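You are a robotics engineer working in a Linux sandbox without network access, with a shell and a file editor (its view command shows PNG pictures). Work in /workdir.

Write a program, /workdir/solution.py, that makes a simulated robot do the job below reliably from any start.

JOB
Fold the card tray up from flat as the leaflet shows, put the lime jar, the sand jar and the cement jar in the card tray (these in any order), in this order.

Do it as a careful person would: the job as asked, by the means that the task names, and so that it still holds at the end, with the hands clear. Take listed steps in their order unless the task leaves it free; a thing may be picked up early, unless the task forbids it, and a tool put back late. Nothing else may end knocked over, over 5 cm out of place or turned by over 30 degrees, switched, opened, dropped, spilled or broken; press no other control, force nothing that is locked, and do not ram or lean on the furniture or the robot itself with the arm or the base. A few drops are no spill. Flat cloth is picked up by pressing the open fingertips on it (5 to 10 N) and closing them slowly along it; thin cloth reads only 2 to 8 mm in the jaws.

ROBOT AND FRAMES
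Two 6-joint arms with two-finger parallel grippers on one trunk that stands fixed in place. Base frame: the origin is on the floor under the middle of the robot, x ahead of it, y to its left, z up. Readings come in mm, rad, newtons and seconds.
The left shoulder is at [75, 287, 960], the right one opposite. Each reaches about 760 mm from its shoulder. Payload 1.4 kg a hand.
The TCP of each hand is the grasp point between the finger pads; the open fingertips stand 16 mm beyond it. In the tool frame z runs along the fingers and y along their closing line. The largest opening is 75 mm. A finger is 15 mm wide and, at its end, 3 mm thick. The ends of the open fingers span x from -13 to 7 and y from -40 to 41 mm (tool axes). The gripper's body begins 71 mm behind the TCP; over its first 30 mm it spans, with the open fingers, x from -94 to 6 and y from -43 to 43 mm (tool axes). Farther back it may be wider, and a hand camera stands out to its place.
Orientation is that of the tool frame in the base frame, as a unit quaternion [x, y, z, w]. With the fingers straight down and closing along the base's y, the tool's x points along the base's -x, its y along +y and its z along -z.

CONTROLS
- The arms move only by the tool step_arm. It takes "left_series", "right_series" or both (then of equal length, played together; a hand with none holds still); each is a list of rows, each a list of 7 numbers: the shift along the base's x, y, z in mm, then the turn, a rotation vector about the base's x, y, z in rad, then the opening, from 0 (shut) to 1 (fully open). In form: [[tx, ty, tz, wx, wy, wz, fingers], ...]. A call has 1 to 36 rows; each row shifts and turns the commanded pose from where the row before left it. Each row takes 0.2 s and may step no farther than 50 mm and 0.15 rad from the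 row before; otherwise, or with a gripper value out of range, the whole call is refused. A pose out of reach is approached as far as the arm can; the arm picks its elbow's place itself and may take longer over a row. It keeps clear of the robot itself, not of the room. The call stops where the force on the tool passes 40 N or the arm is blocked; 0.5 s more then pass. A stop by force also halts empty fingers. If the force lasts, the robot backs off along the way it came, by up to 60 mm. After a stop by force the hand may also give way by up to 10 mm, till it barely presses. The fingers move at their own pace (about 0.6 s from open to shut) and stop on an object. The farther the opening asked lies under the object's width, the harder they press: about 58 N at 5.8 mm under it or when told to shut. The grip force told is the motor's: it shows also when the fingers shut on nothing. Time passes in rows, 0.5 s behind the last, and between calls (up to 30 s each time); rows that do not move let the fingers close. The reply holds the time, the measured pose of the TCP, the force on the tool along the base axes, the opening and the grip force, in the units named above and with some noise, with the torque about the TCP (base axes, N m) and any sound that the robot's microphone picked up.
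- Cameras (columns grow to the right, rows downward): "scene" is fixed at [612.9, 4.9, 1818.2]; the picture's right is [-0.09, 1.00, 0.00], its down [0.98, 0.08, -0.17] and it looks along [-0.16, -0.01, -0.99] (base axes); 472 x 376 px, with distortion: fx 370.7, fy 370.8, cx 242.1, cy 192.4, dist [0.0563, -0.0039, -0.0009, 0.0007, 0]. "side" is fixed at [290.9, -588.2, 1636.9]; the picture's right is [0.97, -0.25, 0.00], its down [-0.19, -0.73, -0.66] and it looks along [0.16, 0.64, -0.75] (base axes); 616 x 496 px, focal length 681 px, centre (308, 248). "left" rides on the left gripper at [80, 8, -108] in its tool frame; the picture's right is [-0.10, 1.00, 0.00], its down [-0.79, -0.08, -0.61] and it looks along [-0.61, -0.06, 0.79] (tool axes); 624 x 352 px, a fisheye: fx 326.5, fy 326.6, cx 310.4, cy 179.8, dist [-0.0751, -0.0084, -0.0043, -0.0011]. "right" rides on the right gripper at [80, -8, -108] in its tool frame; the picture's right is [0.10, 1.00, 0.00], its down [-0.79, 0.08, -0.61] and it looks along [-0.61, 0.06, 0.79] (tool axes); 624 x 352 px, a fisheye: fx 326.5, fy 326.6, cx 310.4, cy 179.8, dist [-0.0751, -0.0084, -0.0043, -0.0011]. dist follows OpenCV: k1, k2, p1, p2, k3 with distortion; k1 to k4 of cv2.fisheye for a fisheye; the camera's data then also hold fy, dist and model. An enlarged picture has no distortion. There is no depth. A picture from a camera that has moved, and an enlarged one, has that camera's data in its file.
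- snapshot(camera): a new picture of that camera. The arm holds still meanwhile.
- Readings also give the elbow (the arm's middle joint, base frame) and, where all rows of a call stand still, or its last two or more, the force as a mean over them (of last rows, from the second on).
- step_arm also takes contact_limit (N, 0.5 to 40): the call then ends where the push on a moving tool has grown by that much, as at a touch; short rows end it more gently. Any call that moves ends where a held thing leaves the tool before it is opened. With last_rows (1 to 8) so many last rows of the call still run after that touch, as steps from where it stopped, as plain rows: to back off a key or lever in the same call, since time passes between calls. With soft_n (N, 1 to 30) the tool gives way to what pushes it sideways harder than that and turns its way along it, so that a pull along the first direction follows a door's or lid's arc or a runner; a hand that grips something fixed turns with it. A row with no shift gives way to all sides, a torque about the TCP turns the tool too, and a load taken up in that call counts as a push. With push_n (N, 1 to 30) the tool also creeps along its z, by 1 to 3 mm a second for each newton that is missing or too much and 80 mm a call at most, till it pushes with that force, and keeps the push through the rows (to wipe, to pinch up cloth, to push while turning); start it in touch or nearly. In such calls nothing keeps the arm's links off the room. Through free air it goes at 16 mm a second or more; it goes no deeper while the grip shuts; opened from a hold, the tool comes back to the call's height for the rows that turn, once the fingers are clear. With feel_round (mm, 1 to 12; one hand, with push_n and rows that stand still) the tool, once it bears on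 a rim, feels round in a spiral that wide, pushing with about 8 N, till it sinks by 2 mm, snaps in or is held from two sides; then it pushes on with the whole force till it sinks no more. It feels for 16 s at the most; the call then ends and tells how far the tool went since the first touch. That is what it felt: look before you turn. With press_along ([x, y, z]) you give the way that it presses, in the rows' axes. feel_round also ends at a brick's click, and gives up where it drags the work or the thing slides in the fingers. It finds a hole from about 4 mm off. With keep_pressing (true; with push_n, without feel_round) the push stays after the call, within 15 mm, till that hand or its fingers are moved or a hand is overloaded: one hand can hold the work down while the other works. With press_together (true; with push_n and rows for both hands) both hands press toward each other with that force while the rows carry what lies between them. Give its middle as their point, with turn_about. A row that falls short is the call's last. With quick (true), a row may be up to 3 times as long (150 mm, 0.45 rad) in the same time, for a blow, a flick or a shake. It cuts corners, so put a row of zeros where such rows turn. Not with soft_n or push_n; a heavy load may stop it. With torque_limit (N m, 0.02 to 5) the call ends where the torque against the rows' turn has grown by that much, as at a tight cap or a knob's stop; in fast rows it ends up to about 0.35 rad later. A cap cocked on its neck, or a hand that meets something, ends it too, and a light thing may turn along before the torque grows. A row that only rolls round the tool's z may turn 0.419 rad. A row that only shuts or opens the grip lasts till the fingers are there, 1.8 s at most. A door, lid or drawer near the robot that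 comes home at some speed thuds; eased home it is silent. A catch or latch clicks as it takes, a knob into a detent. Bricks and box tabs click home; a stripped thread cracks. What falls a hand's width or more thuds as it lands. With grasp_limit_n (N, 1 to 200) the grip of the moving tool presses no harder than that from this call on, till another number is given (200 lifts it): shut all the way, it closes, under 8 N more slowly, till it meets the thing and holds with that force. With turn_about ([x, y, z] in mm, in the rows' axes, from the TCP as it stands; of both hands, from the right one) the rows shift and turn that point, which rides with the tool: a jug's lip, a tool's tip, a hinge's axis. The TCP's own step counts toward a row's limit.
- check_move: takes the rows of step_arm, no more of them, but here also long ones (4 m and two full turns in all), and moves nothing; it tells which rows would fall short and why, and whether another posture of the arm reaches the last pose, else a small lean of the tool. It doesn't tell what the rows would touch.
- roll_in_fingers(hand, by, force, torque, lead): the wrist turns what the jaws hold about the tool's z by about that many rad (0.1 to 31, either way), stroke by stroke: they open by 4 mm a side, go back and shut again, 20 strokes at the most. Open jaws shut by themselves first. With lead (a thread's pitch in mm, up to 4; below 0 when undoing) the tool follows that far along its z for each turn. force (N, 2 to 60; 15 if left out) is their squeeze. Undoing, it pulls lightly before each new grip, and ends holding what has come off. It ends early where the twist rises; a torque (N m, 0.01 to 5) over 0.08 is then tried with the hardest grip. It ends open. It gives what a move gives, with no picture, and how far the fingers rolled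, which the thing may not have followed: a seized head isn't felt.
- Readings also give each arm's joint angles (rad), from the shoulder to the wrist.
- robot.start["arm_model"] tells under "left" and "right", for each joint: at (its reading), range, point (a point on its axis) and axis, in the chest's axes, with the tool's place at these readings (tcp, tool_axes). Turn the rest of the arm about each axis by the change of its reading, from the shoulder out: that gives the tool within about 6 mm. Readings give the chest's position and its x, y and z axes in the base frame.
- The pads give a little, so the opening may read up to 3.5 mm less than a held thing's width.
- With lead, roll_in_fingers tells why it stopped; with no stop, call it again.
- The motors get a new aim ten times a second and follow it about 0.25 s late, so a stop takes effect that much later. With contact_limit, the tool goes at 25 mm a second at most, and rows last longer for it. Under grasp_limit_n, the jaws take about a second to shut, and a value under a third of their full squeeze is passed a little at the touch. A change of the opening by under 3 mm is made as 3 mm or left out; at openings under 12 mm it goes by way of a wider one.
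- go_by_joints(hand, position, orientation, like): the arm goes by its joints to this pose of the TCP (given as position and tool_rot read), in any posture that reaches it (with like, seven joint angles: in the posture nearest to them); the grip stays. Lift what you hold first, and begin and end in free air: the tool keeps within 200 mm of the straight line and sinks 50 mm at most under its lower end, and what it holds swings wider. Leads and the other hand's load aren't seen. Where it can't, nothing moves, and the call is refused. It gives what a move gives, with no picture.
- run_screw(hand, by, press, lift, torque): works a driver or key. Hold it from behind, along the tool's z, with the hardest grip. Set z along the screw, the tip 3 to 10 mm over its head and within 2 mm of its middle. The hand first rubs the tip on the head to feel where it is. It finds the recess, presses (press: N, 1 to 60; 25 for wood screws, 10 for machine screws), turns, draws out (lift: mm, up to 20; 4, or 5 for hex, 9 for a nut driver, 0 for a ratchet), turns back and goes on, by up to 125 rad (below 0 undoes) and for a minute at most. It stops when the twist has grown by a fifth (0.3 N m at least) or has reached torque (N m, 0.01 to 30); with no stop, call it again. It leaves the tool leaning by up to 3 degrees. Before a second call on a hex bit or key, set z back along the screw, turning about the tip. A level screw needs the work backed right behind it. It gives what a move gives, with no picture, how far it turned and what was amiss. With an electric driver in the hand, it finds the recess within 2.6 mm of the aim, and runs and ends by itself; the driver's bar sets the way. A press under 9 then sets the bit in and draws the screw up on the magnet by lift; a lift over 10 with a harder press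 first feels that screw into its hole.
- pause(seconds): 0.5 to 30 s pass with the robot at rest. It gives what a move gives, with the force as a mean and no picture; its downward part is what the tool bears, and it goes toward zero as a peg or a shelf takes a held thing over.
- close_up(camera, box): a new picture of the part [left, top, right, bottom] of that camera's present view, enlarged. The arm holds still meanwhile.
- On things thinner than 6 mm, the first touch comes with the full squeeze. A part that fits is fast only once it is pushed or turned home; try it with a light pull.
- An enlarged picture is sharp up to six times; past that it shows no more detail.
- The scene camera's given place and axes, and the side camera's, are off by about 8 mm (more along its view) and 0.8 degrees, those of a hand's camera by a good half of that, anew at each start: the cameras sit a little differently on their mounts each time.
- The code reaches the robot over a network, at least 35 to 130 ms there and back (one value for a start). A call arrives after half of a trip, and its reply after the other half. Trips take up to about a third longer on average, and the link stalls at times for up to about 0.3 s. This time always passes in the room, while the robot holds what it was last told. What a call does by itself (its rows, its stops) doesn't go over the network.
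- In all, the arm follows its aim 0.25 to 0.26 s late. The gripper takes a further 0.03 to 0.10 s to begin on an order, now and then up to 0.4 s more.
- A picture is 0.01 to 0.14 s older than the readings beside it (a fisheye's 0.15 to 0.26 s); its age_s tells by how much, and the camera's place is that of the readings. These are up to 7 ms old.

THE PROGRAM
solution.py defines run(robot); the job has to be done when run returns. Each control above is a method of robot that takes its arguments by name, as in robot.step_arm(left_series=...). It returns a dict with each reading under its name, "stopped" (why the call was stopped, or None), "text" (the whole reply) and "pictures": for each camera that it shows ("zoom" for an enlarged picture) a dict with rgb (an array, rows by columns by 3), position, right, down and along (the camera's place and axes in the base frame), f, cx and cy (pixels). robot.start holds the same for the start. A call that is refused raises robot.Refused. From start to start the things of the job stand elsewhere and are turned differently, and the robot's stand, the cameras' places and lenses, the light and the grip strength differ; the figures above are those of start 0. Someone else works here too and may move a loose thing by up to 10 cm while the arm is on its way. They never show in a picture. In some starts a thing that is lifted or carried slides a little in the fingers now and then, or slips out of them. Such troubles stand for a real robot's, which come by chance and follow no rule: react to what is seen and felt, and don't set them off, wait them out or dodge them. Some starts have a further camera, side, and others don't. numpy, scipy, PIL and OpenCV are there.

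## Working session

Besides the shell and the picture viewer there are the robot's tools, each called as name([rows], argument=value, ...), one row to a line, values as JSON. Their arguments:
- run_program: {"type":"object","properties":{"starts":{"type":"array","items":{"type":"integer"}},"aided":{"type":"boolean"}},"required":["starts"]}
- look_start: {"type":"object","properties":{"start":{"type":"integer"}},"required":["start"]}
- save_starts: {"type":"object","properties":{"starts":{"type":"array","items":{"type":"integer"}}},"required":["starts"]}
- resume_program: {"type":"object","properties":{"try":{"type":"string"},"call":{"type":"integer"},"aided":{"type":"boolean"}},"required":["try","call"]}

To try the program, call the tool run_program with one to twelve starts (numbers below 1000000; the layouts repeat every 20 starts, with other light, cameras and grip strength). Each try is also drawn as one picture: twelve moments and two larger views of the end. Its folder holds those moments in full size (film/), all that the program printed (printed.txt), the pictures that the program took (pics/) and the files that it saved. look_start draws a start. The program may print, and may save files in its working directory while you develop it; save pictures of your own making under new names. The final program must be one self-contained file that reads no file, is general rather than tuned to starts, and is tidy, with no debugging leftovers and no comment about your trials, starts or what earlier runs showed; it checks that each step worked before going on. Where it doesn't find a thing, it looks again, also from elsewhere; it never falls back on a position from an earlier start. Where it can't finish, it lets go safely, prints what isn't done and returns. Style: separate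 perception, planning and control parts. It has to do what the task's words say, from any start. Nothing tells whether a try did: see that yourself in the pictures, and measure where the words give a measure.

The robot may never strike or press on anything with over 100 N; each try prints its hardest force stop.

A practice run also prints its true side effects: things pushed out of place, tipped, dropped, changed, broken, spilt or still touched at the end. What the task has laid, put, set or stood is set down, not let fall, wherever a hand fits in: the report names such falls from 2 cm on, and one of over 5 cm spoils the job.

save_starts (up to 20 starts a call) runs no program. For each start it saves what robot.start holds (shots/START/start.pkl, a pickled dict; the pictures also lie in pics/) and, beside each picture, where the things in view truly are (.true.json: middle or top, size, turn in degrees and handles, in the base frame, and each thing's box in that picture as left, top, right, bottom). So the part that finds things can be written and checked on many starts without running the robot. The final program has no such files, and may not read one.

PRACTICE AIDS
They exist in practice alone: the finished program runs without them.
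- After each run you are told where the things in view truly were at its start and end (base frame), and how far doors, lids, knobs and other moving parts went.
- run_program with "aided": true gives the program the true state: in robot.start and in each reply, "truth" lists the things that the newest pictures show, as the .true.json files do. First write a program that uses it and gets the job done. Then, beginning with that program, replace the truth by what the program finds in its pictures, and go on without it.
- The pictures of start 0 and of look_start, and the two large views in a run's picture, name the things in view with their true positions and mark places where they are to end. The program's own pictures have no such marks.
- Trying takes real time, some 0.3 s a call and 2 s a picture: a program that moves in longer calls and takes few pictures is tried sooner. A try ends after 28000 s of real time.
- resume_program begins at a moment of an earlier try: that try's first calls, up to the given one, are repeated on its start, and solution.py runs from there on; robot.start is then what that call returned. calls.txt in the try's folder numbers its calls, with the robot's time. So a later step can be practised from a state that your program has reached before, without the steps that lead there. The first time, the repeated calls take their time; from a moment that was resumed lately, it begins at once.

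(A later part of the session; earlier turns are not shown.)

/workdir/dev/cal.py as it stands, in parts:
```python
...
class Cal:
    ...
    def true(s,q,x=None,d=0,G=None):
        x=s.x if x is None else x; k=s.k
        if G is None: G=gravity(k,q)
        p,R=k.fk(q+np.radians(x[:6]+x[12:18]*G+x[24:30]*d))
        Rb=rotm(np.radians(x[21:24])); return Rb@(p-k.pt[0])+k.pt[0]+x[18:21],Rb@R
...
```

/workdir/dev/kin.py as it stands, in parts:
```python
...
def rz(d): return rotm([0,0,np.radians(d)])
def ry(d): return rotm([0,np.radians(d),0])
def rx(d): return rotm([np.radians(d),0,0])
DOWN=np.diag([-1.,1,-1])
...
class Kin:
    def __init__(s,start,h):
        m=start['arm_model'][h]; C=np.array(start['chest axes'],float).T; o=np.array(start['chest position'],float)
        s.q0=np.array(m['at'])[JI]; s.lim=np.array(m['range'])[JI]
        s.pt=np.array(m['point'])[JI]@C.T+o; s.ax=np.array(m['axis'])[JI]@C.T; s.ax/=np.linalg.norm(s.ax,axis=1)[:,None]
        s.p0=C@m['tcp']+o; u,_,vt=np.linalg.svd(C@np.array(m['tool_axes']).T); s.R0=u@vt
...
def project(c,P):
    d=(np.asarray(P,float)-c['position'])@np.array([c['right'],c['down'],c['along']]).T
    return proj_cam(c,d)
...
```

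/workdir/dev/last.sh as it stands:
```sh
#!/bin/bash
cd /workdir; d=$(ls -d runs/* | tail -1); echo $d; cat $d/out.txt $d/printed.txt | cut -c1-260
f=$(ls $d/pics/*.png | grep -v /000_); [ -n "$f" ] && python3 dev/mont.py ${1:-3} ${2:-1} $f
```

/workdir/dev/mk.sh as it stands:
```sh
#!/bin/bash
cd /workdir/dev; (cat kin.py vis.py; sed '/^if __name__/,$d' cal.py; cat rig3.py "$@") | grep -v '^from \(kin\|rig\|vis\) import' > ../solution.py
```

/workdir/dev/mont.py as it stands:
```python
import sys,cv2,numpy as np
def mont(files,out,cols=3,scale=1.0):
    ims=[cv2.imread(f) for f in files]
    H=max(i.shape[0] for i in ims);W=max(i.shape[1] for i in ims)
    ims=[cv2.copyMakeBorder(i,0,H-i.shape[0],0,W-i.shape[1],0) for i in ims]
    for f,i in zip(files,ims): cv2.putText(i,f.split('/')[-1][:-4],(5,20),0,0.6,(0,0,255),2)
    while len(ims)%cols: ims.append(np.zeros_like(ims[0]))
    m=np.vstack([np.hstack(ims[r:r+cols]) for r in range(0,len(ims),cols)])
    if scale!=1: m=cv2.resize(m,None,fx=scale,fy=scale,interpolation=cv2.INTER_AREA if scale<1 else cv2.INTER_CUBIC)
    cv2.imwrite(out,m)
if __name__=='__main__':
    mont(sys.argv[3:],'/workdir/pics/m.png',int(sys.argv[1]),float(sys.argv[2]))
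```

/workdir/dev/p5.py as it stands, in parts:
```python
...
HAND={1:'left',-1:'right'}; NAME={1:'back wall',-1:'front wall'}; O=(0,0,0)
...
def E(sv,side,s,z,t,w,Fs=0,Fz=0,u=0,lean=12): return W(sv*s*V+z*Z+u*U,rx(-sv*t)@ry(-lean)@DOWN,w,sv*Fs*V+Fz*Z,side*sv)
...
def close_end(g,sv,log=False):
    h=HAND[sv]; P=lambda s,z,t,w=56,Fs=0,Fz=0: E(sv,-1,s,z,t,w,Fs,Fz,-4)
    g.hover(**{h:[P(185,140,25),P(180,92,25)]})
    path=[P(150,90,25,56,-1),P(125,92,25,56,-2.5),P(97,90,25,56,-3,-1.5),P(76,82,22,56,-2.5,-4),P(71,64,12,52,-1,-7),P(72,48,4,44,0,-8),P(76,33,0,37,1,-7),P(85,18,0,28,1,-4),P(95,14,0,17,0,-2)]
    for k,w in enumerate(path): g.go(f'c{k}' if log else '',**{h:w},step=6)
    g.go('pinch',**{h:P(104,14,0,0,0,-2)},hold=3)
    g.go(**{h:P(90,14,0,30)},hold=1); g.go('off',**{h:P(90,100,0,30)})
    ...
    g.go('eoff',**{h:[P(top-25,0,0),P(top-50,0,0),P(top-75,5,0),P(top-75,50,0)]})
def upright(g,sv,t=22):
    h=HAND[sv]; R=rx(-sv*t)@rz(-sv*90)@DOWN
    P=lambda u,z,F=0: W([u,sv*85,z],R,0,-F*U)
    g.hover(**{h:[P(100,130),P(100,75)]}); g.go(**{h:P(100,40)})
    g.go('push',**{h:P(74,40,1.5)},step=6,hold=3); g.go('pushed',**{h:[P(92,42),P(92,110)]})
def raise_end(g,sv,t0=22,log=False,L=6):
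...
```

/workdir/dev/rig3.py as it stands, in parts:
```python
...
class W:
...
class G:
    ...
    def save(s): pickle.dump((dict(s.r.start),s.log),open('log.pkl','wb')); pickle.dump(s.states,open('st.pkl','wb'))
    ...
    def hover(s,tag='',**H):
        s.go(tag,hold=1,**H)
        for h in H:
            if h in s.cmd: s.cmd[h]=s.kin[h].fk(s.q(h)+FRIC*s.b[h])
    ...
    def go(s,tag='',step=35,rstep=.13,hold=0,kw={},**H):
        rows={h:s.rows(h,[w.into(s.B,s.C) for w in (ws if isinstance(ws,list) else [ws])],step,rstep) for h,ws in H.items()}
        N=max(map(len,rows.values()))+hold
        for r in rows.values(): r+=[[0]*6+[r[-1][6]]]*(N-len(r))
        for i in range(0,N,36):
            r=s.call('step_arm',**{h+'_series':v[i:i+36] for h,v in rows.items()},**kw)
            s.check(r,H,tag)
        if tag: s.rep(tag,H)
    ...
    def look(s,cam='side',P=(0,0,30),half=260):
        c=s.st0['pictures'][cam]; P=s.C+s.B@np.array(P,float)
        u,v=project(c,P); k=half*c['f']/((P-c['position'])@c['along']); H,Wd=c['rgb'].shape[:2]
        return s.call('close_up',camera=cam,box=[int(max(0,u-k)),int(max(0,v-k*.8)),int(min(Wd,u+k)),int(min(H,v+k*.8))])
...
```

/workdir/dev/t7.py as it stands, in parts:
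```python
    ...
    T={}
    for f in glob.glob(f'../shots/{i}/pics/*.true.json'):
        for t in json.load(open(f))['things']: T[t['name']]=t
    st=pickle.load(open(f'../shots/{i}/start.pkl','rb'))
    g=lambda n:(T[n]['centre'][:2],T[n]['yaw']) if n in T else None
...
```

```bash
cd /workdir; bash dev/last.sh | grep -v ' rel \| press '
```

```text
runs/054_start8
resumed
1 lean  l [-67,80,8] d[0,0,-1] F[-3,0,-12] w3/12 | tray [-4, 0, 2] yaw -1 tilt 0 F=84 B=86 rbe=-16 lbe=-16
3 a0  r [106,-161,31] d[0,0,-1] F[-6,-4,0] w0/39 | tray [-4, 0, 2] yaw -1 tilt 0 F=84 B=86 rbe=-16 lbe=-16
4 a2  r [72,-172,30] d[-7,-2,-2] F[-4,-2,0] w0/39 | tray [-4, 0, 2] yaw -1 tilt 0 F=84 B=86? rbe=-3 lbe=-16
5 a4  r [50,-166,31] d[-5,-3,-1] F[-3,0,1] w0/39 | tray [-4, 0, 1] yaw -1 tilt 0 F=84 B=86? rbe=20 lbe=-16
6 a6  r [36,-147,34] d[-3,-3,2] F[-5,-2,0] w0/39 | tray [-3, 1, 1] yaw 0 tilt 0 F=84 B=86? rbe=45 lbe=-16
7 a8  r [25,-119,35] d[-2,2,3] F[-5,-2,0] w0/39 | tray [-2, 1, 1] yaw 0 tilt 0 F=84 B=86 rbe=85 lbe=-16?
8 a10  r [27,-98,35] d[3,2,3] F[3,5,0] w0/39 | tray [-2, 1, 2] yaw 0 tilt 0 F=84 B=86 rbe=116 lbe=-16?
9 a12  r [47,-84,35] d[6,1,3] F[4,5,-1] w0/39 | tray [-2, 1, 1] yaw 0 tilt 0 F=84 B=81 rbe=146 lbe=-16?
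10 eoff  r [34,-130,82] d[1,1,0] F[-5,-4,2] w0/38 | tray [-2, 1, 2] yaw 0 tilt 0 F=84 B=81? rbe=74 lbe=-16
12 a0  r [-109,-162,30] d[0,-1,-2] F[0,-1,-1] w0/38 | tray [-3, 1, 2] yaw 0 tilt 0 F=84 B=81? rbe=74 lbe=-16
13 a2  r [-73,-168,32] d[7,2,0] F[4,2,-1] w0/39 | tray [-3, 1, 2] yaw 0 tilt 0 F=84 B=81? rfe=3 rbe=74 lbe=-16
14 a4  r [-53,-163,34] d[4,1,2] F[4,4,-2] w0/39 | tray [-3, 1, 2] yaw 0 tilt 0 F=84 B=81? rfe=26 rbe=74 lbe=-16
15 a6  r [-33,-141,36] d[8,4,4] F[1,3,-2] w0/39 | tray [-3, 1, 2] yaw 0 tilt 0 F=84 B=81? rfe=58 rbe=74 lbe=-16
16 a8  r [-24,-115,37] d[5,7,5] F[2,4,-1] w0/38 | tray [-3, 1, 2] yaw 0 tilt 0 F=84 B=81? rfe=89 rbe=74 lbe=-16
17 a10  r [-25,-96,35] d[1,4,3] F[3,7,-1] w0/38 | tray [-3, 1, 2] yaw 0 tilt 0 F=84 B=81 rfe=113 rbe=74 lbe=-16?
18 a12  r [-41,-78,35] d[2,7,3] F[-1,-1,-1] w0/38 | tray [-3, 1, 2] yaw 0 tilt 0 F=84 B=81 rfe=139 rbe=74 lbe=-16?
19 eoff  r [-34,-131,81] d[1,1,-1] F[-3,-5,0] w0/39 | tray [-3, 1, 2] yaw 0 tilt 0 F=84 B=81? rfe=70 rbe=74 lbe=-16
21 lifted  l [-67,81,39] d[0,1,0] F[1,0,2] w3/12 | tray [-3, 0, 18] yaw -1 tilt 13 F=71 B=81? rfe=70 rbe=74 lbe=-16
24 in  r [-28,-220,6] d[-3,-5,-3] F[0,0,-1] w75/0 | tray [-3, 1, 17] yaw -1 tilt 13 F=71 B=81? rfe=70 rbe=74 lbe=-15
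25 down  l [-69,82,7] d[-2,2,-1] F[3,2,-2] w3/12 r [-27,-218,11] d[-2,-3,-2] F[0,1,3] w75/0 | tray [-3, 2, 2] yaw 0 tilt 0 F=84 B=81? rfe=70 rbe=74 lbe=-15 ro=7 rt=4 ri=3
27 p0  r [-25,-209,36] d[0,-1,-1] F[0,1,1] w75/0 | tray [-3, 2, 2] yaw 0 tilt 0 F=84 B=81? rfe=70 rbe=74 lbe=-15 ro=16 rt=9 ri=8
28 p1  r [-21,-189,66] d[-1,2,3] F[2,2,1] w75/0 | tray [-2, 3, 2] yaw 1 tilt 0 F=82 B=81? rfe=72 rbe=74 lbe=-15 ro=30 rt=12 ri=11
29 p2  r [-18,-166,83] d[-3,1,1] F[2,4,1] w75/0 | tray [-2, 3, 2] yaw 1 tilt 0 F=83 B=81? rfe=80 rbe=76 lbe=-15 ro=47 rt=9 ri=8
30 p3  r [-12,-136,92] d[-2,4,2] F[2,3,0] w75/0 | tray [-2, 3, 2] yaw 1 tilt 0 F=83 B=81? rfe=85 rbe=83 lbe=-15 ro=68 rt=7 ri=6
31 p4  r [-10,-106,94] d[-2,9,4] F[3,4,0] w75/0 | tray [-2, 3, 2] yaw 1 tilt 0 F=83 B=78 rfe=89 rbe=89 lbe=-15? ro=88 rt=6 ri=5
32 p5  r [-7,-94,91] d[1,1,4] F[2,5,-3] w60/1 | tray [-2, 4, 1] yaw 1 tilt 0 F=83 B=78 rfe=92 rbe=92 lbe=-15? ro=91 rt=14 ri=11
33 p6  r [-7,-77,82] d[1,1,2] F[0,4,-4] w49/0 | tray [-1, 4, 1] yaw 1 tilt 0 F=83 B=78 rfe=98 rbe=95 lbe=-15? ro=91 rt=44 ri=12
35 upright  l [-68,82,7] d[-1,2,-2] F[0,1,-8] w3/13 | tray [-2, 4, 2] yaw 1 tilt 0 F=89 B=78 rfe=86 rbe=76? lbe=-15 ro=45 rt=19
   IK short right 7 [ 43.9  71.9  11.3  78.5  75.  -28.3] [ 83.4 -95.9 135.5]
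   IK short right 5 [ 44.6  79.3  17.6  66.6  75.4 -42. ] [100. -85.  40.]
38 push  r [70,-86,39] d[-4,-1,-1] F[-4,-1,0] w0/38 | tray [-4, 3, 2] yaw 0 tilt 0 F=90 B=89 rfe=86 rbe=86 lbe=-15? ro=43 rt=19
   IK short right 10 [ 45.2  75.5  17.3  70.6  75.6 -41.5] [ 92. -85.  76.]
39 pushed  r [81,-93,102] d[-11,-8,-8] F[2,1,0] w0/39 | tray [-4, 3, 2] yaw 0 tilt 0 F=90 B=87 rfe=86 rbe=83 lbe=-15? ro=43 rt=19
   IK short right 5 [ 44.4  75.   10.1  77.5  75.2 -35. ] [ 84.6 -92.7 112.3]
40   r [24,-145,8] d[28,35,-84] F[-7,-3,-5] w12/0 | tray [-5, 2, 2] yaw -1 tilt 0 F=90 B=87? rfe=70 rbe=74 lbe=-15 rt=19
STOP stopped in row 11 (right hand): the force on the tool passed its limit at 50 N (the readin []
```

```bash
cd /workdir; sed -i "s/s.lim=np.array(m\['range'\])\[JI\]/s.lim=np.array(m['range'])[JI]; s.lim[2,0]=np.radians(22)/" dev/kin.py
python3 - <<'EOF'
s=open('/workdir/dev/p5.py').read()
s=s.replace("""def upright(g,sv,t=22):
    h=HAND[sv]; R=rx(-sv*t)@rz(-sv*90)@DOWN
    P=lambda u,z,F=0: W([u,sv*85,z],R,0,-F*U)
    g.hover(**{h:[P(100,130),P(100,75)]}); g.go(**{h:P(100,40)})
    g.go('push',**{h:P(74,40,1.5)},step=6,hold=3); g.go('pushed',**{h:[P(92,42),P(92,110)]})""","""def upright(g,sv,t=30):
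    h=HAND[sv]; R=ry(-10)@rx(-sv*t)@rz(-sv*90)@DOWN
    P=lambda u,z,F=0: W([u,sv*92,z],R,0,-F*U)
    g.hover(**{h:[P(80,130),P(100,75)]}); g.go(**{h:P(100,42)})
    g.go('push',**{h:P(75,42,1.2)},step=6,hold=3); g.go('pushed',**{h:[P(92,42),P(92,75),P(80,130)]})""")
open('/workdir/dev/p5.py','w').write(s)
EOF
cat > dev/e30.py <<'EOF'
@guard
def run(robot):
    g=G(robot,8)
    upright(g,-1); close_end(g,-1,log=True)
    g.look(); g.save()
EOF
bash dev/mk.sh p5.py e30.py; grep -n '' runs/054_start8/calls.txt | sed -n '33,37p;139,142p' | cut -c1-80; wc -l runs/054_start8/calls.txt
```

```text
33:33 74.1 s step_arm
34:34 76.3 s step_arm
35:35 77.3 s step_arm
36:36 78.2 s step_arm
37:37 79.5 s step_arm
139:139 291.3 s step_arm
140:140 292.1 s step_arm
141:141 296.0 s step_arm
142:142 296.9 s step_arm
146 runs/054_start8/calls.txt
```

```bash
cd /workdir; python3 dev/dry.py 8 054_start8:140
```

```text
(no output)
```

resume_program(try="054_start8", call=140, aided=true)

```text
start 8: the program ran to its end; ended at 327 s after 18 calls; force stops 0; side effects: keep box is still touched; keep box front is still touched; picture: runs/055_start8/film.png
truly, at the start (base frame, mm): card tray middle [365.0, 180.0, 741.0], turned -90.0 degrees; lime jar middle [323.0, -140.0, 777.0], turned -90.0 degrees; card tray inside top [369.0, 180.0, 743.0], turned -90.0 degrees; sand jar middle [405.0, -140.0, 777.0], turned -90.0 degrees; cement jar middle [487.0, -140.0, 777.0], turned -90.0 degrees; jar tray middle [405.0, -140.0, 745.0], turned -90.0 degrees; card tray front wall middle [269.0, 180.0, 741.0], turned to 0.0 degrees (shut 90.0, open 0.0); card tray right inner wall middle [365.0, -22.0, 741.0], turned to 0.0 degrees (shut 90.0, open 0.0);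 card tray right front ear middle [271.0, 45.0, 741.0], turned to 0.0 degrees (shut 90.0, open 0.0); card tray right wall top middle [365.0, 10.0, 741.0], turned to 0.0 degrees (shut 90.0, open 0.0); card tray right outer wall middle [365.0, 42.0, 741.0], turned to 0.0 degrees (shut 90.0, open 0.0); card tray back wall middle [461.0, 180.0, 741.0], turned to 0.0 degrees (shut 90.0, open 0.0); card tray left front ear middle [271.0, 315.0, 741.0], turned to 0.0 degrees (shut 90.0, open 0.0); card tray left outer wall middle [365.0, 318.0, 741.0], turned to 0.0 degrees (shut 90.0, open 0.0); card tray right back ear middle [459.0, 45.0, 741.0], turned to 0.0 degrees (shut 90.0, open 0.0); card tray left wall top middle [365.0, 350.0, 741.0], turned to 0.0 degrees (shut 90.0, open 0.0)
truly, at the end (base frame, mm): card tray middle [354.0, 200.0, 742.0], turned -90.0 degrees; lime jar middle [323.0, -140.0, 777.0], turned -90.0 degrees; card tray inside top [358.0, 200.0, 743.0], turned -90.0 degrees; sand jar middle [405.0, -140.0, 777.0], turned -90.0 degrees; cement jar middle [487.0, -140.0, 777.0], turned -90.0 degrees; card tray left front ear middle [287.0, 335.0, 769.0], turned to -0.0 degrees (shut 90.0, open 0.0); card tray right wall top middle [355.0, 95.0, 800.0], turned to 79.1 degrees (shut 90.0, open 0.0); card tray right inner wall middle [355.0, 99.0, 772.0], turned to 100.1 degrees (shut 90.0, open 0.0); card tray right outer wall middle [355.0, 92.0, 771.0], turned to 89.6 degrees (shut 90.0, open 0.0); card tray front wall middle [288.0, 200.0, 771.0], turned to 89.9 degrees (shut 90.0, open 0.0); card tray left outer wall middle [354.0, 338.0, 742.0], turned to 0.5 degrees (shut 90.0, open 0.0); card tray right front ear middle [318.0, 95.0, 769.0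], turned to 89.6 degrees (shut 90.0, open 0.0); card tray right back ear middle [393.0, 95.0, 771.0], turned to 89.6 degrees (shut 90.0, open 0.0); card tray left wall top middle [354.0, 370.0, 742.0], turned to -0.0 degrees (shut 90.0, open 0.0); card tray left inner wall middle [353.0, 402.0, 742.0], turned to -0.0 degrees (shut 90.0, open 0.0); card tray left back ear middle [430.0, 334.0, 769.0], turned to -14.9 degrees (shut 90.0, open 0.0)
truly, parts that move: card tray front wall turns from 90 (shut) to 0 (open) degrees: 0 at the start, 0 to 89.9 on the way, 89.9 at the end; card tray right inner wall turns from 90 (shut) to 0 (open) degrees: 0 at the start, -0.1 to 101.9 on the way, 100.1 at the end; card tray right front ear turns from 90 (shut) to 0 (open) degrees: 0 at the start, 0 to 139.1 on the way, 89.6 at the end; card tray right wall top turns from 90 (shut) to 0 (open) degrees: 0 at the start, -0.1 to 98.4 on the way, 79.1 at the end; card tray right outer wall turns from 90 (shut) to 0 (open) degrees: 0 at the start, 0 to 91.3 on the way, 89.6 at the end; card tray back wall turns from 90 (shut) to 0 (open) degrees: 0 at the start, 0 to 88.1 on the way, 86 at the end; card tray left front ear turns from 90 (shut) to 0 (open) degrees: 0 at the start, 0 to 0 on the way, -0 at the end; card tray left outer wall turns from 90 (shut) to 0 (open) degrees: 0 at the start, 0 to 0.5 on the way, 0.5 at the end
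```

```bash
cd /workdir; bash dev/last.sh | grep -v ' rel \| press '
```

```text
runs/055_start8
resumed
3 push  r [75,-92,43] d[0,0,1] F[-2,1,0] w0/39 | tray [-3, 3, 2] yaw 0 tilt 0 F=89 B=88 rfe=86 rbe=85 lbe=-15? ro=44 rt=19
4 pushed  r [84,-91,132] d[4,1,2] F[1,1,2] w0/38 | tray [-3, 3, 2] yaw 0 tilt 0 F=90 B=87 rfe=86? rbe=83 lbe=-15 ro=44 rt=19
6 c0  r [-3,-146,94] d[1,4,4] F[3,3,0] w56/0 | tray [-3, 3, 2] yaw 0 tilt 0 F=90 B=87? rfe=88 rbe=85 lbe=-15 ro=59 rt=20 ri=2
7 c1  r [-3,-115,98] d[1,10,6] F[1,3,0] w56/0 | tray [-3, 3, 2] yaw 0 tilt 0 F=90 B=87? rfe=89 rbe=88 lbe=-15 ro=78 rt=21 ri=2
8 c2  r [-3,-88,94] d[1,9,4] F[3,4,-1] w56/0 | tray [-3, 3, 1] yaw 0 tilt 0 F=90 B=87? rfe=90 rbe=90 lbe=-15 ro=90 rt=29 ri=4
9 c3  r [-3,-73,81] d[1,3,-1] F[1,2,-2] w56/0 | tray [-3, 3, 1] yaw 0 tilt 0 F=90 B=84 rfe=90 rbe=90 lbe=-15? ro=90 rt=52 ri=11
10 c4  r [-3,-70,56] d[1,1,-8] F[3,5,-3] w53/1 | tray [-3, 3, 1] yaw 0 tilt 0 F=90 B=86 rfe=90 rbe=90 lbe=-15? ro=89 rt=96 ri=13
11 c5  r [-7,-75,32] d[-3,-3,-16] F[1,1,-3] w44/0 | tray [-3, 3, 1] yaw 0 tilt 0 F=90 B=86 rfe=90 rbe=90 lbe=-15? ro=89 rt=98 ri=48
12 c6  r [-9,-81,17] d[-5,-5,-16] F[4,5,-2] w37/1 | tray [-3, 3, 1] yaw 0 tilt 0 F=90 B=86 rfe=90 rbe=90 lbe=-15? ro=89 rt=98 ri=62
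13 c7  r [-6,-81,10] d[-2,4,-8] F[-1,-4,-1] w28/1 | tray [-4, 2, 1] yaw 0 tilt 0 F=90 B=86 rfe=90 rbe=90 lbe=-15? ro=89 rt=98 ri=63
14 c8  r [-5,-90,10] d[-1,5,-4] F[0,0,0] w18/4 | tray [-4, 2, 1] yaw 0 tilt 0 F=90 B=86 rfe=90 rbe=90 lbe=-15? ro=89 rt=76 ri=94
15 pinch  r [-6,-99,9] d[-2,5,-5] F[-1,-3,0] w9/23 | tray [-4, 2, 2] yaw 0 tilt 0 F=90 B=86 rfe=90 rbe=90 lbe=-15? ro=90 rt=78 ri=102
17 off  r [-4,-90,100] d[0,0,0] F[6,7,2] w30/0 | tray [-4, 2, 2] yaw 0 tilt 0 F=90 B=86? rfe=90 rbe=90 lbe=-15 ro=90 rt=79 ri=100
```

```bash
cd /workdir; python3 - <<'EOF'
import pickle
st,log=pickle.load(open('runs/055_start8/log.pkl','rb'))
for i in (13,14,15): print(i+1,log[i][2]['text'][:900],'\n',[k for k in log[i][2]])
EOF
python3 dev/mont.py 1 1 $(ls runs/055_start8/pics/*.png | tail -1)
```

```text
14 t: 316.8
left_position: [287.4, 282.7, 761.8]
left_tool_rot: [0.708, 0.682, -0.111, 0.143]
left_ft_force: [0.2, -1.7, 10.2]
left_ft_torque: [-0.04, -0.04, 0.05]
left_width: 2.8
left_finger_force: 12.2
left_joint angles: [-0.003, 0.222, 0.0, 2.58, 0.3, 1.208, -1.604]
left_elbow: [138.0, 299.9, 1217.8]
right_position: [346.9, 103.0, 767.5]
right_tool_rot: [0.011, 0.994, 0.006, 0.105]
right_ft_force: [0.1, 0.4, 0.1]
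right_ft_torque: [0.09, 0.05, -0.07]
right_width: 18.1
right_finger_force: 3.7
right_joint angles: [0.935, 1.044, 0.0, 1.089, 0.873, 1.735, 0.948]
right_elbow: [206.8, -100.0, 1093.1]
right joints allow a turn about the tool's z of: [1.047, -3.142]
chest position: [-0.0, -0.3, 959.9]
chest axes: [[1.0, 0.0, 0.0001], [0.0, 1.0, 0.0001], [-0.0001, -0.0001, 1.0]]
stops so far: 1, the hardest at 40 N 
 ['stopped', 'text', 't', 'left_position', 'left_tool_rot', 'left_ft_force', 'left_ft_torque', 'left_width', 'left_finger_force', 'left_joint angles', 'left_elbow', 'right_position', 'right_tool_rot', 'right_ft_force', 'right_ft_torque', 'right_width', 'right_finger_force', 'right_joint angles', 'right_elbow', "right joints allow a turn about the tool's z of", 'chest position', 'chest axes', 'stops so far', 'truth', 'pictures']
15 t: 323.7
left_position: [287.2, 282.7, 761.7]
left_tool_rot: [0.708, 0.682, -0.111, 0.143]
left_ft_force: [-0.2, -0.5, 10.5]
left_mean force: [0.19, -0.73, 9.8]
left_ft_torque: [0.01, -0.07, 0.06]
left_width: 2.8
left_finger_force: 12.6
left_joint angles: [-0.003, 0.222, 0.0, 2.58, 0.302, 1.208, -1.606]
left_elbow: [138.0, 299.9, 1217.8]
right_position: [347.2, 99.3, 767.3]
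right_tool_rot: [0.009, 0.994, 0.0, 0.104]
right_ft_force: [1.1, 2.8, -0.1]
right_mean force: [0.79, 2.42, -0.12]
right_ft_torque: [-0.06, 0.01, -0.03]
right_width: 8.8
right_finger_force: 23.2
right_joint angles: [0.934, 1.042, 0.0, 1.093, 0.881, 1.74, 0.941]
right_elbow: [208.0, -101.0, 1093.2]
right joints allow a turn about the tool's z of: [1.047, -3.142]
chest position: [-0.0, -0.3, 959.9]
chest axes: [[1.0, 0.0, 0.0001], [0.0, 1.0, 0.0001], [-0.0001, -0.0001, 1.0]]
stops so far: 1, the hardest at 40 N 
 ['stopped', 'text', 't', 'left_position', 'left_tool_rot', 'left_ft_force', 'left_mean force', 'left_ft_torque', 'left_width', 'left_finger_force', 'left_joint angles', 'left_elbow', 'right_position', 'right_tool_rot', 'right_ft_force', 'right_mean force', 'right_ft_torque', 'right_width', 'right_finger_force', 'right_joint angles', 'right_elbow', "right joints allow a turn about the tool's z of", 'chest position', 'chest axes', 'stops so far', 'truth', 'pictures']
16 t: 325.3
left_position: [287.2, 282.7, 761.7]
left_tool_rot: [0.708, 0.682, -0.111, 0.143]
left_ft_force: [-0.1, -1.2, 10.2]
left_ft_torque: [-0.07, -0.07, 0.05]
left_width: 2.8
left_finger_force: 12.3
left_joint angles: [-0.003, 0.222, 0.0, 2.58, 0.302, 1.208, -1.606]
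left_elbow: [138.0, 299.9, 1217.8]
right_position: [348.8, 97.8, 770.8]
right_tool_rot: [0.008, 0.994, -0.003, 0.111]
right_ft_force: [0.7, 2.2, -0.1]
right_ft_torque: [0.01, 0.05, 0.02]
right_width: 29.5
right_finger_force: 0.0
right_joint angles: [0.934, 1.033, 0.0, 1.098, 0.883, 1.752, 0.937]
right_elbow: [206.9, -102.2, 1094.9]
right joints allow a turn about the tool's z of: [1.047, -3.142]
chest position: [-0.0, -0.3, 959.9]
chest axes: [[1.0, 0.0, 0.0001], [0.0, 1.0, 0.0001], [-0.0001, -0.0001, 1.0]]
stops so far: 1, the hardest at 40 N 
 ['stopped', 'text', 't', 'left_position', 'left_tool_rot', 'left_ft_force', 'left_ft_torque', 'left_width', 'left_finger_force', 'left_joint angles', 'left_elbow', 'right_position', 'right_tool_rot', 'right_ft_force', 'right_ft_torque', 'right_width', 'right_finger_force', 'right_joint angles', 'right_elbow', "right joints allow a turn about the tool's z of", 'chest position', 'chest axes', 'stops so far', 'truth', 'pictures']
```

View /workdir/pics/m.png

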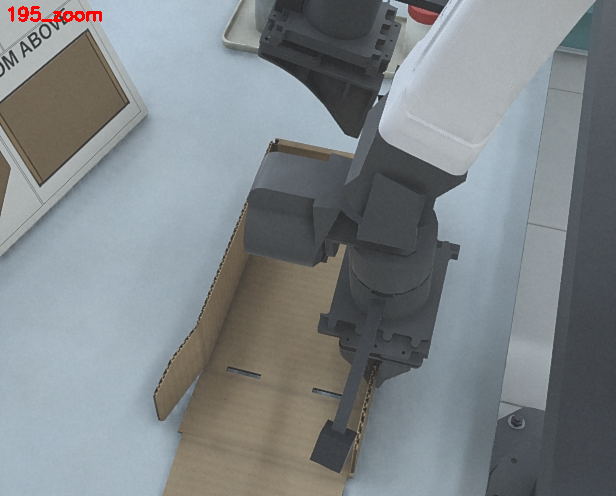

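```bash
cd /workdir; python3 - <<'EOF'
import pickle
st,log=pickle.load(open('runs/055_start8/log.pkl','rb'))
for i,l in enumerate(log):
    for x in l[2]['text'].split('\n'):
        if not x.startswith(('t:','left','right','chest','stops so')): print(i+1,x[:200])
for t in log[-2][2]['truth']:
    if 'right' in t['name'] or t['name'].startswith('card tray ins'): print(t)
EOF
cat > dev/e31.py <<'EOF'
@guard
def run(robot):
    g=G(robot,8); h='right'; sv=-1
    P=lambda z,F=0,w=0,u=15: E(sv,0,105+3,z,10,w,0,-F,u)
    g.hover(**{h:[P(110),P(75)]})
    g.go('touch',**{h:P(61,2)},step=4)
    for F in(5,10,15,20,26): g.go(f'F{F}',**{h:P(61,F)},hold=2)
    g.go('off',**{h:[P(61),P(110)]})
    g.save()
EOF
bash dev/mk.sh p5.py e31.py; python3 dev/dry.py 8 055_start8:157; tail -2 runs/055_start8/calls.txt
```

```text
18 1.73 times; it has an f, cx and cy of its own
{'name': 'card tray inside', 'top': [358.0, 200.0, 743.0], 'size': [172.0, 106.0], 'yaw': -90.0}
{'name': 'card tray right wall top', 'centre': [355.0, 95.0, 800.0], 'moves': 'turns', 'axis': [-1.0, 0.0, 0.0], 'pivot': [355.0, 92.0, 800.0], 'now': 79.1, 'shut_open': [90.0, 0.0]}
{'name': 'card tray right inner wall', 'centre': [355.0, 99.0, 772.0], 'handles': [[355.0, 99.0, 752.0]], 'moves': 'turns', 'axis': [-1.0, 0.0, 0.0], 'pivot': [355.0, 98.0, 801.0], 'now': 100.1, 'shut_open': [90.0, 0.0]}
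{'name': 'card tray right outer wall', 'centre': [355.0, 92.0, 771.0], 'moves': 'turns', 'axis': [-1.0, 0.0, 0.0], 'pivot': [355.0, 92.0, 742.0], 'now': 89.6, 'shut_open': [90.0, 0.0]}
{'name': 'card tray right front ear', 'centre': [318.0, 95.0, 769.0], 'handles': [[343.0, 95.0, 765.0]], 'moves': 'turns', 'axis': [0.0, 0.0, 1.0], 'pivot': [288.0, 95.0, 771.0], 'now': 89.6, 'shut_open': [90.0, 0.0]}
{'name': 'card tray right back ear', 'centre': [393.0, 95.0, 771.0], 'handles': [[368.0, 95.0, 769.0]], 'moves': 'turns', 'axis': [-0.07, 0.0, -1.0], 'pivot': [423.0, 96.0, 771.0], 'now': 89.6, 'shut_open': [90.0, 0.0]}

157 326.5 s step_arm
158 326.5 s close_up
```

resume_program(try="055_start8", call=157, aided=true)

```text
start 8: the program ran to its end; ended at 340 s after 8 calls; force stops 0; side effects: keep box is still touched; keep box front is still touched; picture: runs/056_start8/film.png
truly, at the start (base frame, mm): card tray middle [365.0, 180.0, 741.0], turned -90.0 degrees; lime jar middle [323.0, -140.0, 777.0], turned -90.0 degrees; card tray inside top [369.0, 180.0, 743.0], turned -90.0 degrees; sand jar middle [405.0, -140.0, 777.0], turned -90.0 degrees; cement jar middle [487.0, -140.0, 777.0], turned -90.0 degrees; jar tray middle [405.0, -140.0, 745.0], turned -90.0 degrees; card tray front wall middle [269.0, 180.0, 741.0], turned to 0.0 degrees (shut 90.0, open 0.0); card tray right inner wall middle [365.0, -22.0, 741.0], turned to 0.0 degrees (shut 90.0, open 0.0); card tray right front ear middle [271.0, 45.0, 741.0], turned to 0.0 degrees (shut 90.0, open 0.0); card tray right wall top middle [365.0, 10.0, 741.0], turned to 0.0 degrees (shut 90.0, open 0.0); card tray right outer wall middle [365.0, 42.0, 741.0], turned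 to 0.0 degrees (shut 90.0, open 0.0); card tray back wall middle [461.0, 180.0, 741.0], turned to 0.0 degrees (shut 90.0, open 0.0); card tray left front ear middle [271.0, 315.0, 741.0], turned to 0.0 degrees (shut 90.0, open 0.0); card tray left outer wall middle [365.0, 318.0, 741.0], turned to 0.0 degrees (shut 90.0, open 0.0); card tray right back ear middle [459.0, 45.0, 741.0], turned to 0.0 degrees (shut 90.0, open 0.0); card tray left wall top middle [365.0, 350.0, 741.0], turned to 0.0 degrees (shut 90.0, open 0.0)
truly, at the end (base frame, mm): card tray middle [354.0, 200.0, 742.0], turned -90.0 degrees; lime jar middle [323.0, -140.0, 777.0], turned -90.0 degrees; card tray inside top [358.0, 200.0, 743.0], turned -90.0 degrees; sand jar middle [405.0, -140.0, 777.0], turned -90.0 degrees; cement jar middle [487.0, -140.0, 777.0], turned -90.0 degrees; card tray left front ear middle [287.0, 335.0, 769.0], turned to -0.0 degrees (shut 90.0, open 0.0); card tray right wall top middle [354.0, 95.0, 800.0], turned to 79.8 degrees (shut 90.0, open 0.0); card tray front wall middle [287.0, 200.0, 771.0], turned to 90.0 degrees (shut 90.0, open 0.0); card tray left outer wall middle [354.0, 338.0, 742.0], turned to 0.5 degrees (shut 90.0, open 0.0); card tray right inner wall middle [354.0, 99.0, 772.0], turned to 99.4 degrees (shut 90.0, open 0.0); card tray right outer wall middle [354.0, 92.0, 771.0], turned to 89.6 degrees (shut 90.0, open 0.0); card tray right back ear middle [393.0, 95.0, 771.0], turned to 89.6 degrees (shut 90.0, open 0.0); card tray left wall top middle [353.0, 370.0, 742.0], turned to -0.0 degrees (shut 90.0, open 0.0); card tray right front ear middle [318.0, 95.0, 769.0], turned to 89.6 degrees (shut 90.0, open 0.0); card tray left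 inner wall middle [353.0, 402.0, 742.0], turned to -0.0 degrees (shut 90.0, open 0.0); card tray left back ear middle [430.0, 334.0, 769.0], turned to -14.9 degrees (shut 90.0, open 0.0)
truly, parts that move: card tray front wall turns from 90 (shut) to 0 (open) degrees: 0 at the start, 0 to 90 on the way, 90 at the end; card tray right inner wall turns from 90 (shut) to 0 (open) degrees: 0 at the start, 0 to 101.9 on the way, 99.4 at the end; card tray right front ear turns from 90 (shut) to 0 (open) degrees: 0 at the start, 0 to 90 on the way, 89.6 at the end; card tray right wall top turns from 90 (shut) to 0 (open) degrees: 0 at the start, 0 to 98.4 on the way, 79.8 at the end; card tray right outer wall turns from 90 (shut) to 0 (open) degrees: 0 at the start, 0 to 90.4 on the way, 89.6 at the end; card tray back wall turns from 90 (shut) to 0 (open) degrees: 0 at the start, 0 to 88.1 on the way, 86 at the end; card tray left front ear turns from 90 (shut) to 0 (open) degrees: 0 at the start, 0 to 0 on the way, -0 at the end; card tray left outer wall turns from 90 (shut) to 0 (open) degrees: 0 at the start, 0 to 0.5 on the way, 0.5 at the end
```

```bash
cd /workdir; bash dev/last.sh | grep -v ' rel \| press '; cat > dev/txt.py <<'EOF'
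import pickle,glob,sys
d=sorted(glob.glob('/workdir/runs/*'))[-1] if len(sys.argv)<2 else '/workdir/runs/'+sys.argv[1]
st,log=pickle.load(open(d+'/log.pkl','rb'))
for i,l in enumerate(log):
    for x in l[2]['text'].split('\n'):
        if not x.startswith(('t:','left','right','chest','stops so')): print(i+1,x[:200])
EOF
python3 dev/txt.py
```

```text
runs/056_start8
resumed
2 touch  r [13,-110,62] d[-2,-2,1] F[-2,-2,-3] w0/38 | tray [-4, 2, 1] yaw 0 tilt 0 F=90 B=86 rfe=90 rbe=90 lbe=-15? ro=90 rt=79 ri=100
3 F5  r [7,-121,42] d[-8,-13,-19] F[0,0,-1] w0/39 | tray [-4, 2, 2] yaw 0 tilt 0 F=90 B=86 rfe=90 rbe=90 lbe=-15? ro=90 rt=80 ri=100
4 F10  r [-1,-133,25] d[-16,-25,-36] F[1,0,-1] w0/39 | tray [-4, 2, 2] yaw 0 tilt 0 F=90 B=86? rfe=90 rbe=90 lbe=-15 ro=90 rt=80 ri=100
5 F15  r [-12,-148,8] d[-27,-40,-53] F[0,0,-1] w0/39 | tray [-4, 2, 2] yaw 0 tilt 0 F=90 B=86? rfe=90 rbe=90 lbe=-15 ro=90 rt=80 ri=100
6 F20  r [-12,-149,8] d[-27,-41,-53] F[-1,-2,-7] w0/38 | tray [-4, 2, 2] yaw 0 tilt 0 F=90 B=86? rfe=90 rbe=90 lbe=-15 ro=90 rt=80 ri=100
7 F26  r [-11,-148,9] d[-26,-40,-52] F[-2,-3,-12] w0/38 | tray [-4, 2, 2] yaw 0 tilt 0 F=90 B=86? rfe=90 rbe=90 lbe=-15 ro=90 rt=80 ri=100
8 off  r [19,-109,112] d[4,-1,2] F[5,6,1] w0/39 | tray [-4, 2, 2] yaw 0 tilt 0 F=90 B=86? rfe=90 rbe=90 lbe=-15 ro=90 rt=80 ri=99ls: cannot access 'runs/056_start8/pics/*.png': No such file or directory
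```

```bash
cd /workdir; cat > dev/e31.py <<'EOF'
@guard
def run(robot):
    g=G(robot,8); h='right'; sv=-1
    R=rx(-sv*4)@rz(-sv*90)@DOWN
    P=lambda z,F=0: W([0,sv*104,z],R,50,-F*Z)
    g.hover(**{h:[P(110),P(75)]})
    g.go('touch',**{h:P(62,2)},step=4)
    for F in(4,7,10,15,20,26): g.go(f'F{F}',**{h:P(62,F)},hold=2)
    g.go('off',**{h:[P(62),P(110)]})
    g.save()
EOF
bash dev/mk.sh p5.py e31.py; python3 dev/dry.py 8 055_start8:157
```

```text
   IK short right 30 [ 55.1  71.2  22.   87.2  89.1 -27. ] [  -0.3 -104.1  109.2]
   IK short right 43 [ 55.4  72.7  22.   88.   88.6 -33.7] [   0. -104.  110.]
```

```bash
cd /workdir; sed -i 's/rx(-sv\*4)/rx(-sv*14)/; s/P(110)/P(95)/g' dev/e31.py; bash dev/mk.sh p5.py e31.py; python3 dev/dry.py 8 055_start8:157
```

```text
(no output)
```

resume_program(try="055_start8", call=157, aided=true)

```text
start 8: the program ran to its end; ended at 343 s after 9 calls; force stops 0; side effects: keep box is still touched; keep box front is still touched; picture: runs/057_start8/film.png
truly, at the start (base frame, mm): card tray middle [365.0, 180.0, 741.0], turned -90.0 degrees; lime jar middle [323.0, -140.0, 777.0], turned -90.0 degrees; card tray inside top [369.0, 180.0, 743.0], turned -90.0 degrees; sand jar middle [405.0, -140.0, 777.0], turned -90.0 degrees; cement jar middle [487.0, -140.0, 777.0], turned -90.0 degrees; jar tray middle [405.0, -140.0, 745.0], turned -90.0 degrees; card tray front wall middle [269.0, 180.0, 741.0], turned to 0.0 degrees (shut 90.0, open 0.0); card tray right inner wall middle [365.0, -22.0, 741.0], turned to 0.0 degrees (shut 90.0, open 0.0); card tray right front ear middle [271.0, 45.0, 741.0], turned to 0.0 degrees (shut 90.0, open 0.0); card tray right wall top middle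 [365.0, 10.0, 741.0], turned to 0.0 degrees (shut 90.0, open 0.0); card tray right outer wall middle [365.0, 42.0, 741.0], turned to 0.0 degrees (shut 90.0, open 0.0); card tray back wall middle [461.0, 180.0, 741.0], turned to 0.0 degrees (shut 90.0, open 0.0); card tray left front ear middle [271.0, 315.0, 741.0], turned to 0.0 degrees (shut 90.0, open 0.0); card tray left outer wall middle [365.0, 318.0, 741.0], turned to 0.0 degrees (shut 90.0, open 0.0); card tray right back ear middle [459.0, 45.0, 741.0], turned to 0.0 degrees (shut 90.0, open 0.0); card tray left wall top middle [365.0, 350.0, 741.0], turned to 0.0 degrees (shut 90.0, open 0.0)
truly, at the end (base frame, mm): card tray middle [354.0, 200.0, 742.0], turned -90.0 degrees; lime jar middle [323.0, -140.0, 777.0], turned -90.0 degrees; card tray inside top [358.0, 201.0, 743.0], turned -90.0 degrees; sand jar middle [405.0, -140.0, 777.0], turned -90.0 degrees; cement jar middle [487.0, -140.0, 777.0], turned -90.0 degrees; card tray right wall top middle [355.0, 95.0, 800.0], turned to 80.8 degrees (shut 90.0, open 0.0); card tray left front ear middle [287.0, 335.0, 769.0], turned to -0.0 degrees (shut 90.0, open 0.0); card tray right inner wall middle [355.0, 99.0, 772.0], turned to 98.4 degrees (shut 90.0, open 0.0); card tray right outer wall middle [355.0, 92.0, 771.0], turned to 89.6 degrees (shut 90.0, open 0.0); card tray right back ear middle [392.0, 96.0, 770.0], turned to 89.6 degrees (shut 90.0, open 0.0); card tray front wall middle [288.0, 200.0, 771.0], turned to 90.0 degrees (shut 90.0, open 0.0); card tray left outer wall middle [354.0, 338.0, 742.0], turned to 0.5 degrees (shut 90.0, open 0.0); card tray left wall top middle [353.0, 370.0, 742.0], turned to -0.0 degrees (shut 90.0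, open 0.0); card tray left inner wall middle [353.0, 402.0, 742.0], turned to -0.0 degrees (shut 90.0, open 0.0); card tray back wall middle [422.0, 201.0, 771.0], turned to 87.9 degrees (shut 90.0, open 0.0); card tray left back ear middle [429.0, 335.0, 769.0], turned to -14.9 degrees (shut 90.0, open 0.0)
truly, parts that move: card tray front wall turns from 90 (shut) to 0 (open) degrees: 0 at the start, 0 to 90 on the way, 90 at the end; card tray right inner wall turns from 90 (shut) to 0 (open) degrees: 0 at the start, 0 to 100.1 on the way, 98.4 at the end; card tray right front ear turns from 90 (shut) to 0 (open) degrees: 0 at the start, 0 to 89.6 on the way, 89.6 at the end; card tray right wall top turns from 90 (shut) to 0 (open) degrees: 0 at the start, 0 to 80.8 on the way, 80.8 at the end; card tray right outer wall turns from 90 (shut) to 0 (open) degrees: 0 at the start, 0 to 89.6 on the way, 89.6 at the end; card tray back wall turns from 90 (shut) to 0 (open) degrees: 0 at the start, 0 to 87.9 on the way, 87.9 at the end; card tray left front ear turns from 90 (shut) to 0 (open) degrees: 0 at the start, 0 to 0 on the way, -0 at the end; card tray left outer wall turns from 90 (shut) to 0 (open) degrees: 0 at the start, 0 to 0.5 on the way, 0.5 at the end
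```

```bash
cd /workdir; bash dev/last.sh 2>/dev/null| grep -v ' rel \| press '; python3 dev/txt.py
```

```text
runs/057_start8
resumed
2 touch  r [-2,-106,62] d[-2,-2,0] F[4,5,-4] w48/0 | tray [-4, 2, 1] yaw 0 tilt 0 F=90 B=86 rfe=90 rbe=90 lbe=-15? ro=90 rt=81 ri=98 heard: click, click
3 F4  r [-1,-106,62] d[-1,-2,0] F[0,0,-6] w48/0 | tray [-4, 2, 1] yaw 0 tilt 0 F=90 B=88 rfe=90 rbe=90 lbe=-15? ro=90 rt=81 ri=98
4 F7  r [-2,-105,63] d[-2,-1,1] F[3,1,-8] w48/0 | tray [-4, 2, 1] yaw 0 tilt 0 F=90 B=88 rfe=90 rbe=90 lbe=-15? ro=90 rt=81 ri=98
5 F10  r [-1,-104,64] d[-1,0,2] F[0,0,-12] w48/0 | tray [-4, 2, 1] yaw 0 tilt 0 F=90 B=88 rfe=90 rbe=90 lbe=-15? ro=90 rt=81 ri=98
6 F15  r [-1,-104,65] d[-1,0,3] F[2,2,-16] w48/0 | tray [-4, 2, 1] yaw 0 tilt 0 F=90 B=88 rfe=90 rbe=90 lbe=-15? ro=90 rt=81 ri=98
7 F20  r [-1,-103,66] d[-1,1,4] F[1,1,-22] w48/0 | tray [-4, 2, 1] yaw 0 tilt 0 F=90 B=88 rfe=90 rbe=90 lbe=-15? ro=90 rt=81 ri=98
8 F26  r [-2,-104,62] d[-2,0,0] F[2,1,-27] w48/0 | tray [-4, 2, 1] yaw 0 tilt 0 F=90 B=88 rfe=90 rbe=90 lbe=-15? ro=90 rt=81 ri=98
9 off  r [0,-105,92] d[0,-1,-3] F[4,5,2] w48/0 | tray [-4, 2, 2] yaw 0 tilt 0 F=90 B=88 rfe=90 rbe=90 lbe=-15? ro=90 rt=81 ri=98
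2 heard: click, click
```

```bash
cd /workdir/dev; cat e3.py; cat > t13.py <<'EOF'
from kin import *
import glob
ims=[]; names=set()
for i in range(20):
    st=pickle.load(open(f'../shots/{i}/start.pkl','rb')); c=st['pictures']['scene']
    for f in glob.glob(f'../shots/{i}/pics/*.true.json'):
        names|={t['name'] for t in json.load(open(f))['things']}
    xs=np.arange(850,100,-3.); ys=np.arange(600,-360,-3.)
    P=np.stack([*np.meshgrid(xs,ys,indexing='ij'),np.full((len(xs),len(ys)),740.)],-1)
    uv=project(c,P).astype('f4'); im=cv2.remap(c['rgb'],uv[...,0],uv[...,1],cv2.INTER_LINEAR)[...,::-1].copy()
    for x in(300,400,500,600): cv2.line(im,(0,int((850-x)/3)),(8,int((850-x)/3)),(0,0,255),1)
    cv2.line(im,(0,int(350/3)),(320,int(350/3)),(0,255,0),1); cv2.line(im,(100,0),(100,250),(0,255,0),1)
    cv2.putText(im,str(i),(3,15),0,.55,(0,0,255),2); ims.append(im)
cv2.imwrite('../pics/m.png',np.vstack([np.hstack(ims[k:k+5]) for k in range(0,20,5)])); print({n for n in names if not n.startswith('card tray ')})
EOF
python3 t13.py
```

```text
def run(robot):
    g=Rig(robot)
    T={t['name']:t for t in robot.start['truth']}
    C=np.array(T['card tray']['centre'],float)
    rng=np.random.default_rng(1)
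    park={'left':([250,430,1000],DOWN,1.0),'right':([250,-400,1000],DOWN,1.0)}
    g.go(**park)
    g.zoom('scene',C,290)
    for h,sg in (('left',1),('right',-1)):
        k=g.kin[h]; n=0
        while n<16:
            yaw=rng.uniform(-100,100); R=rx(-sg*rng.uniform(-10,45))@ry(rng.uniform(-30,20))@rz(yaw)@DOWN
            al=R@[-0.61,0,0.79]
            if al[2]>-0.55: continue
            aim=C+np.r_[rng.uniform(-50,50),rng.uniform(-80,80),0]
            dist=rng.uniform(200,330)
            dirn=R@[-0.42,0,0.9]
            p=aim-dirn*dist-R@[80,0,-108]
            if p[2]<800 or p[0]<260 or p[0]>520: continue
            if min((p+R@c)[2] for c in([-94,60,-71],[-94,-60,-71],[80,0,-108]))<830: continue
            q=g.q(h); ok=True; c,Rc=g.cmd[h]
            for f in np.linspace(0,1,8):
                q,e=k.ik(c+f*(p-c),rotm(f*rv(R@Rc.T))@Rc,q)
                if e>1 or np.minimum(q-k.lim[:,0],k.lim[:,1]-q).min()<0.03: ok=False
            if not ok: continue
            n+=1
            g.go(hold=2,**{h:(p,R,1.0)}); g.show('v',[h])
            g.call('snapshot',camera=h)
        g.go(**{h:(g.cmd[h][0]+[0,0,60],DOWN,1.0)})
        g.go(**{h:park[h]})
    g.save()
{'cement jar', 'jar tray', 'lime jar', 'card tray', 'sand jar'}
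```

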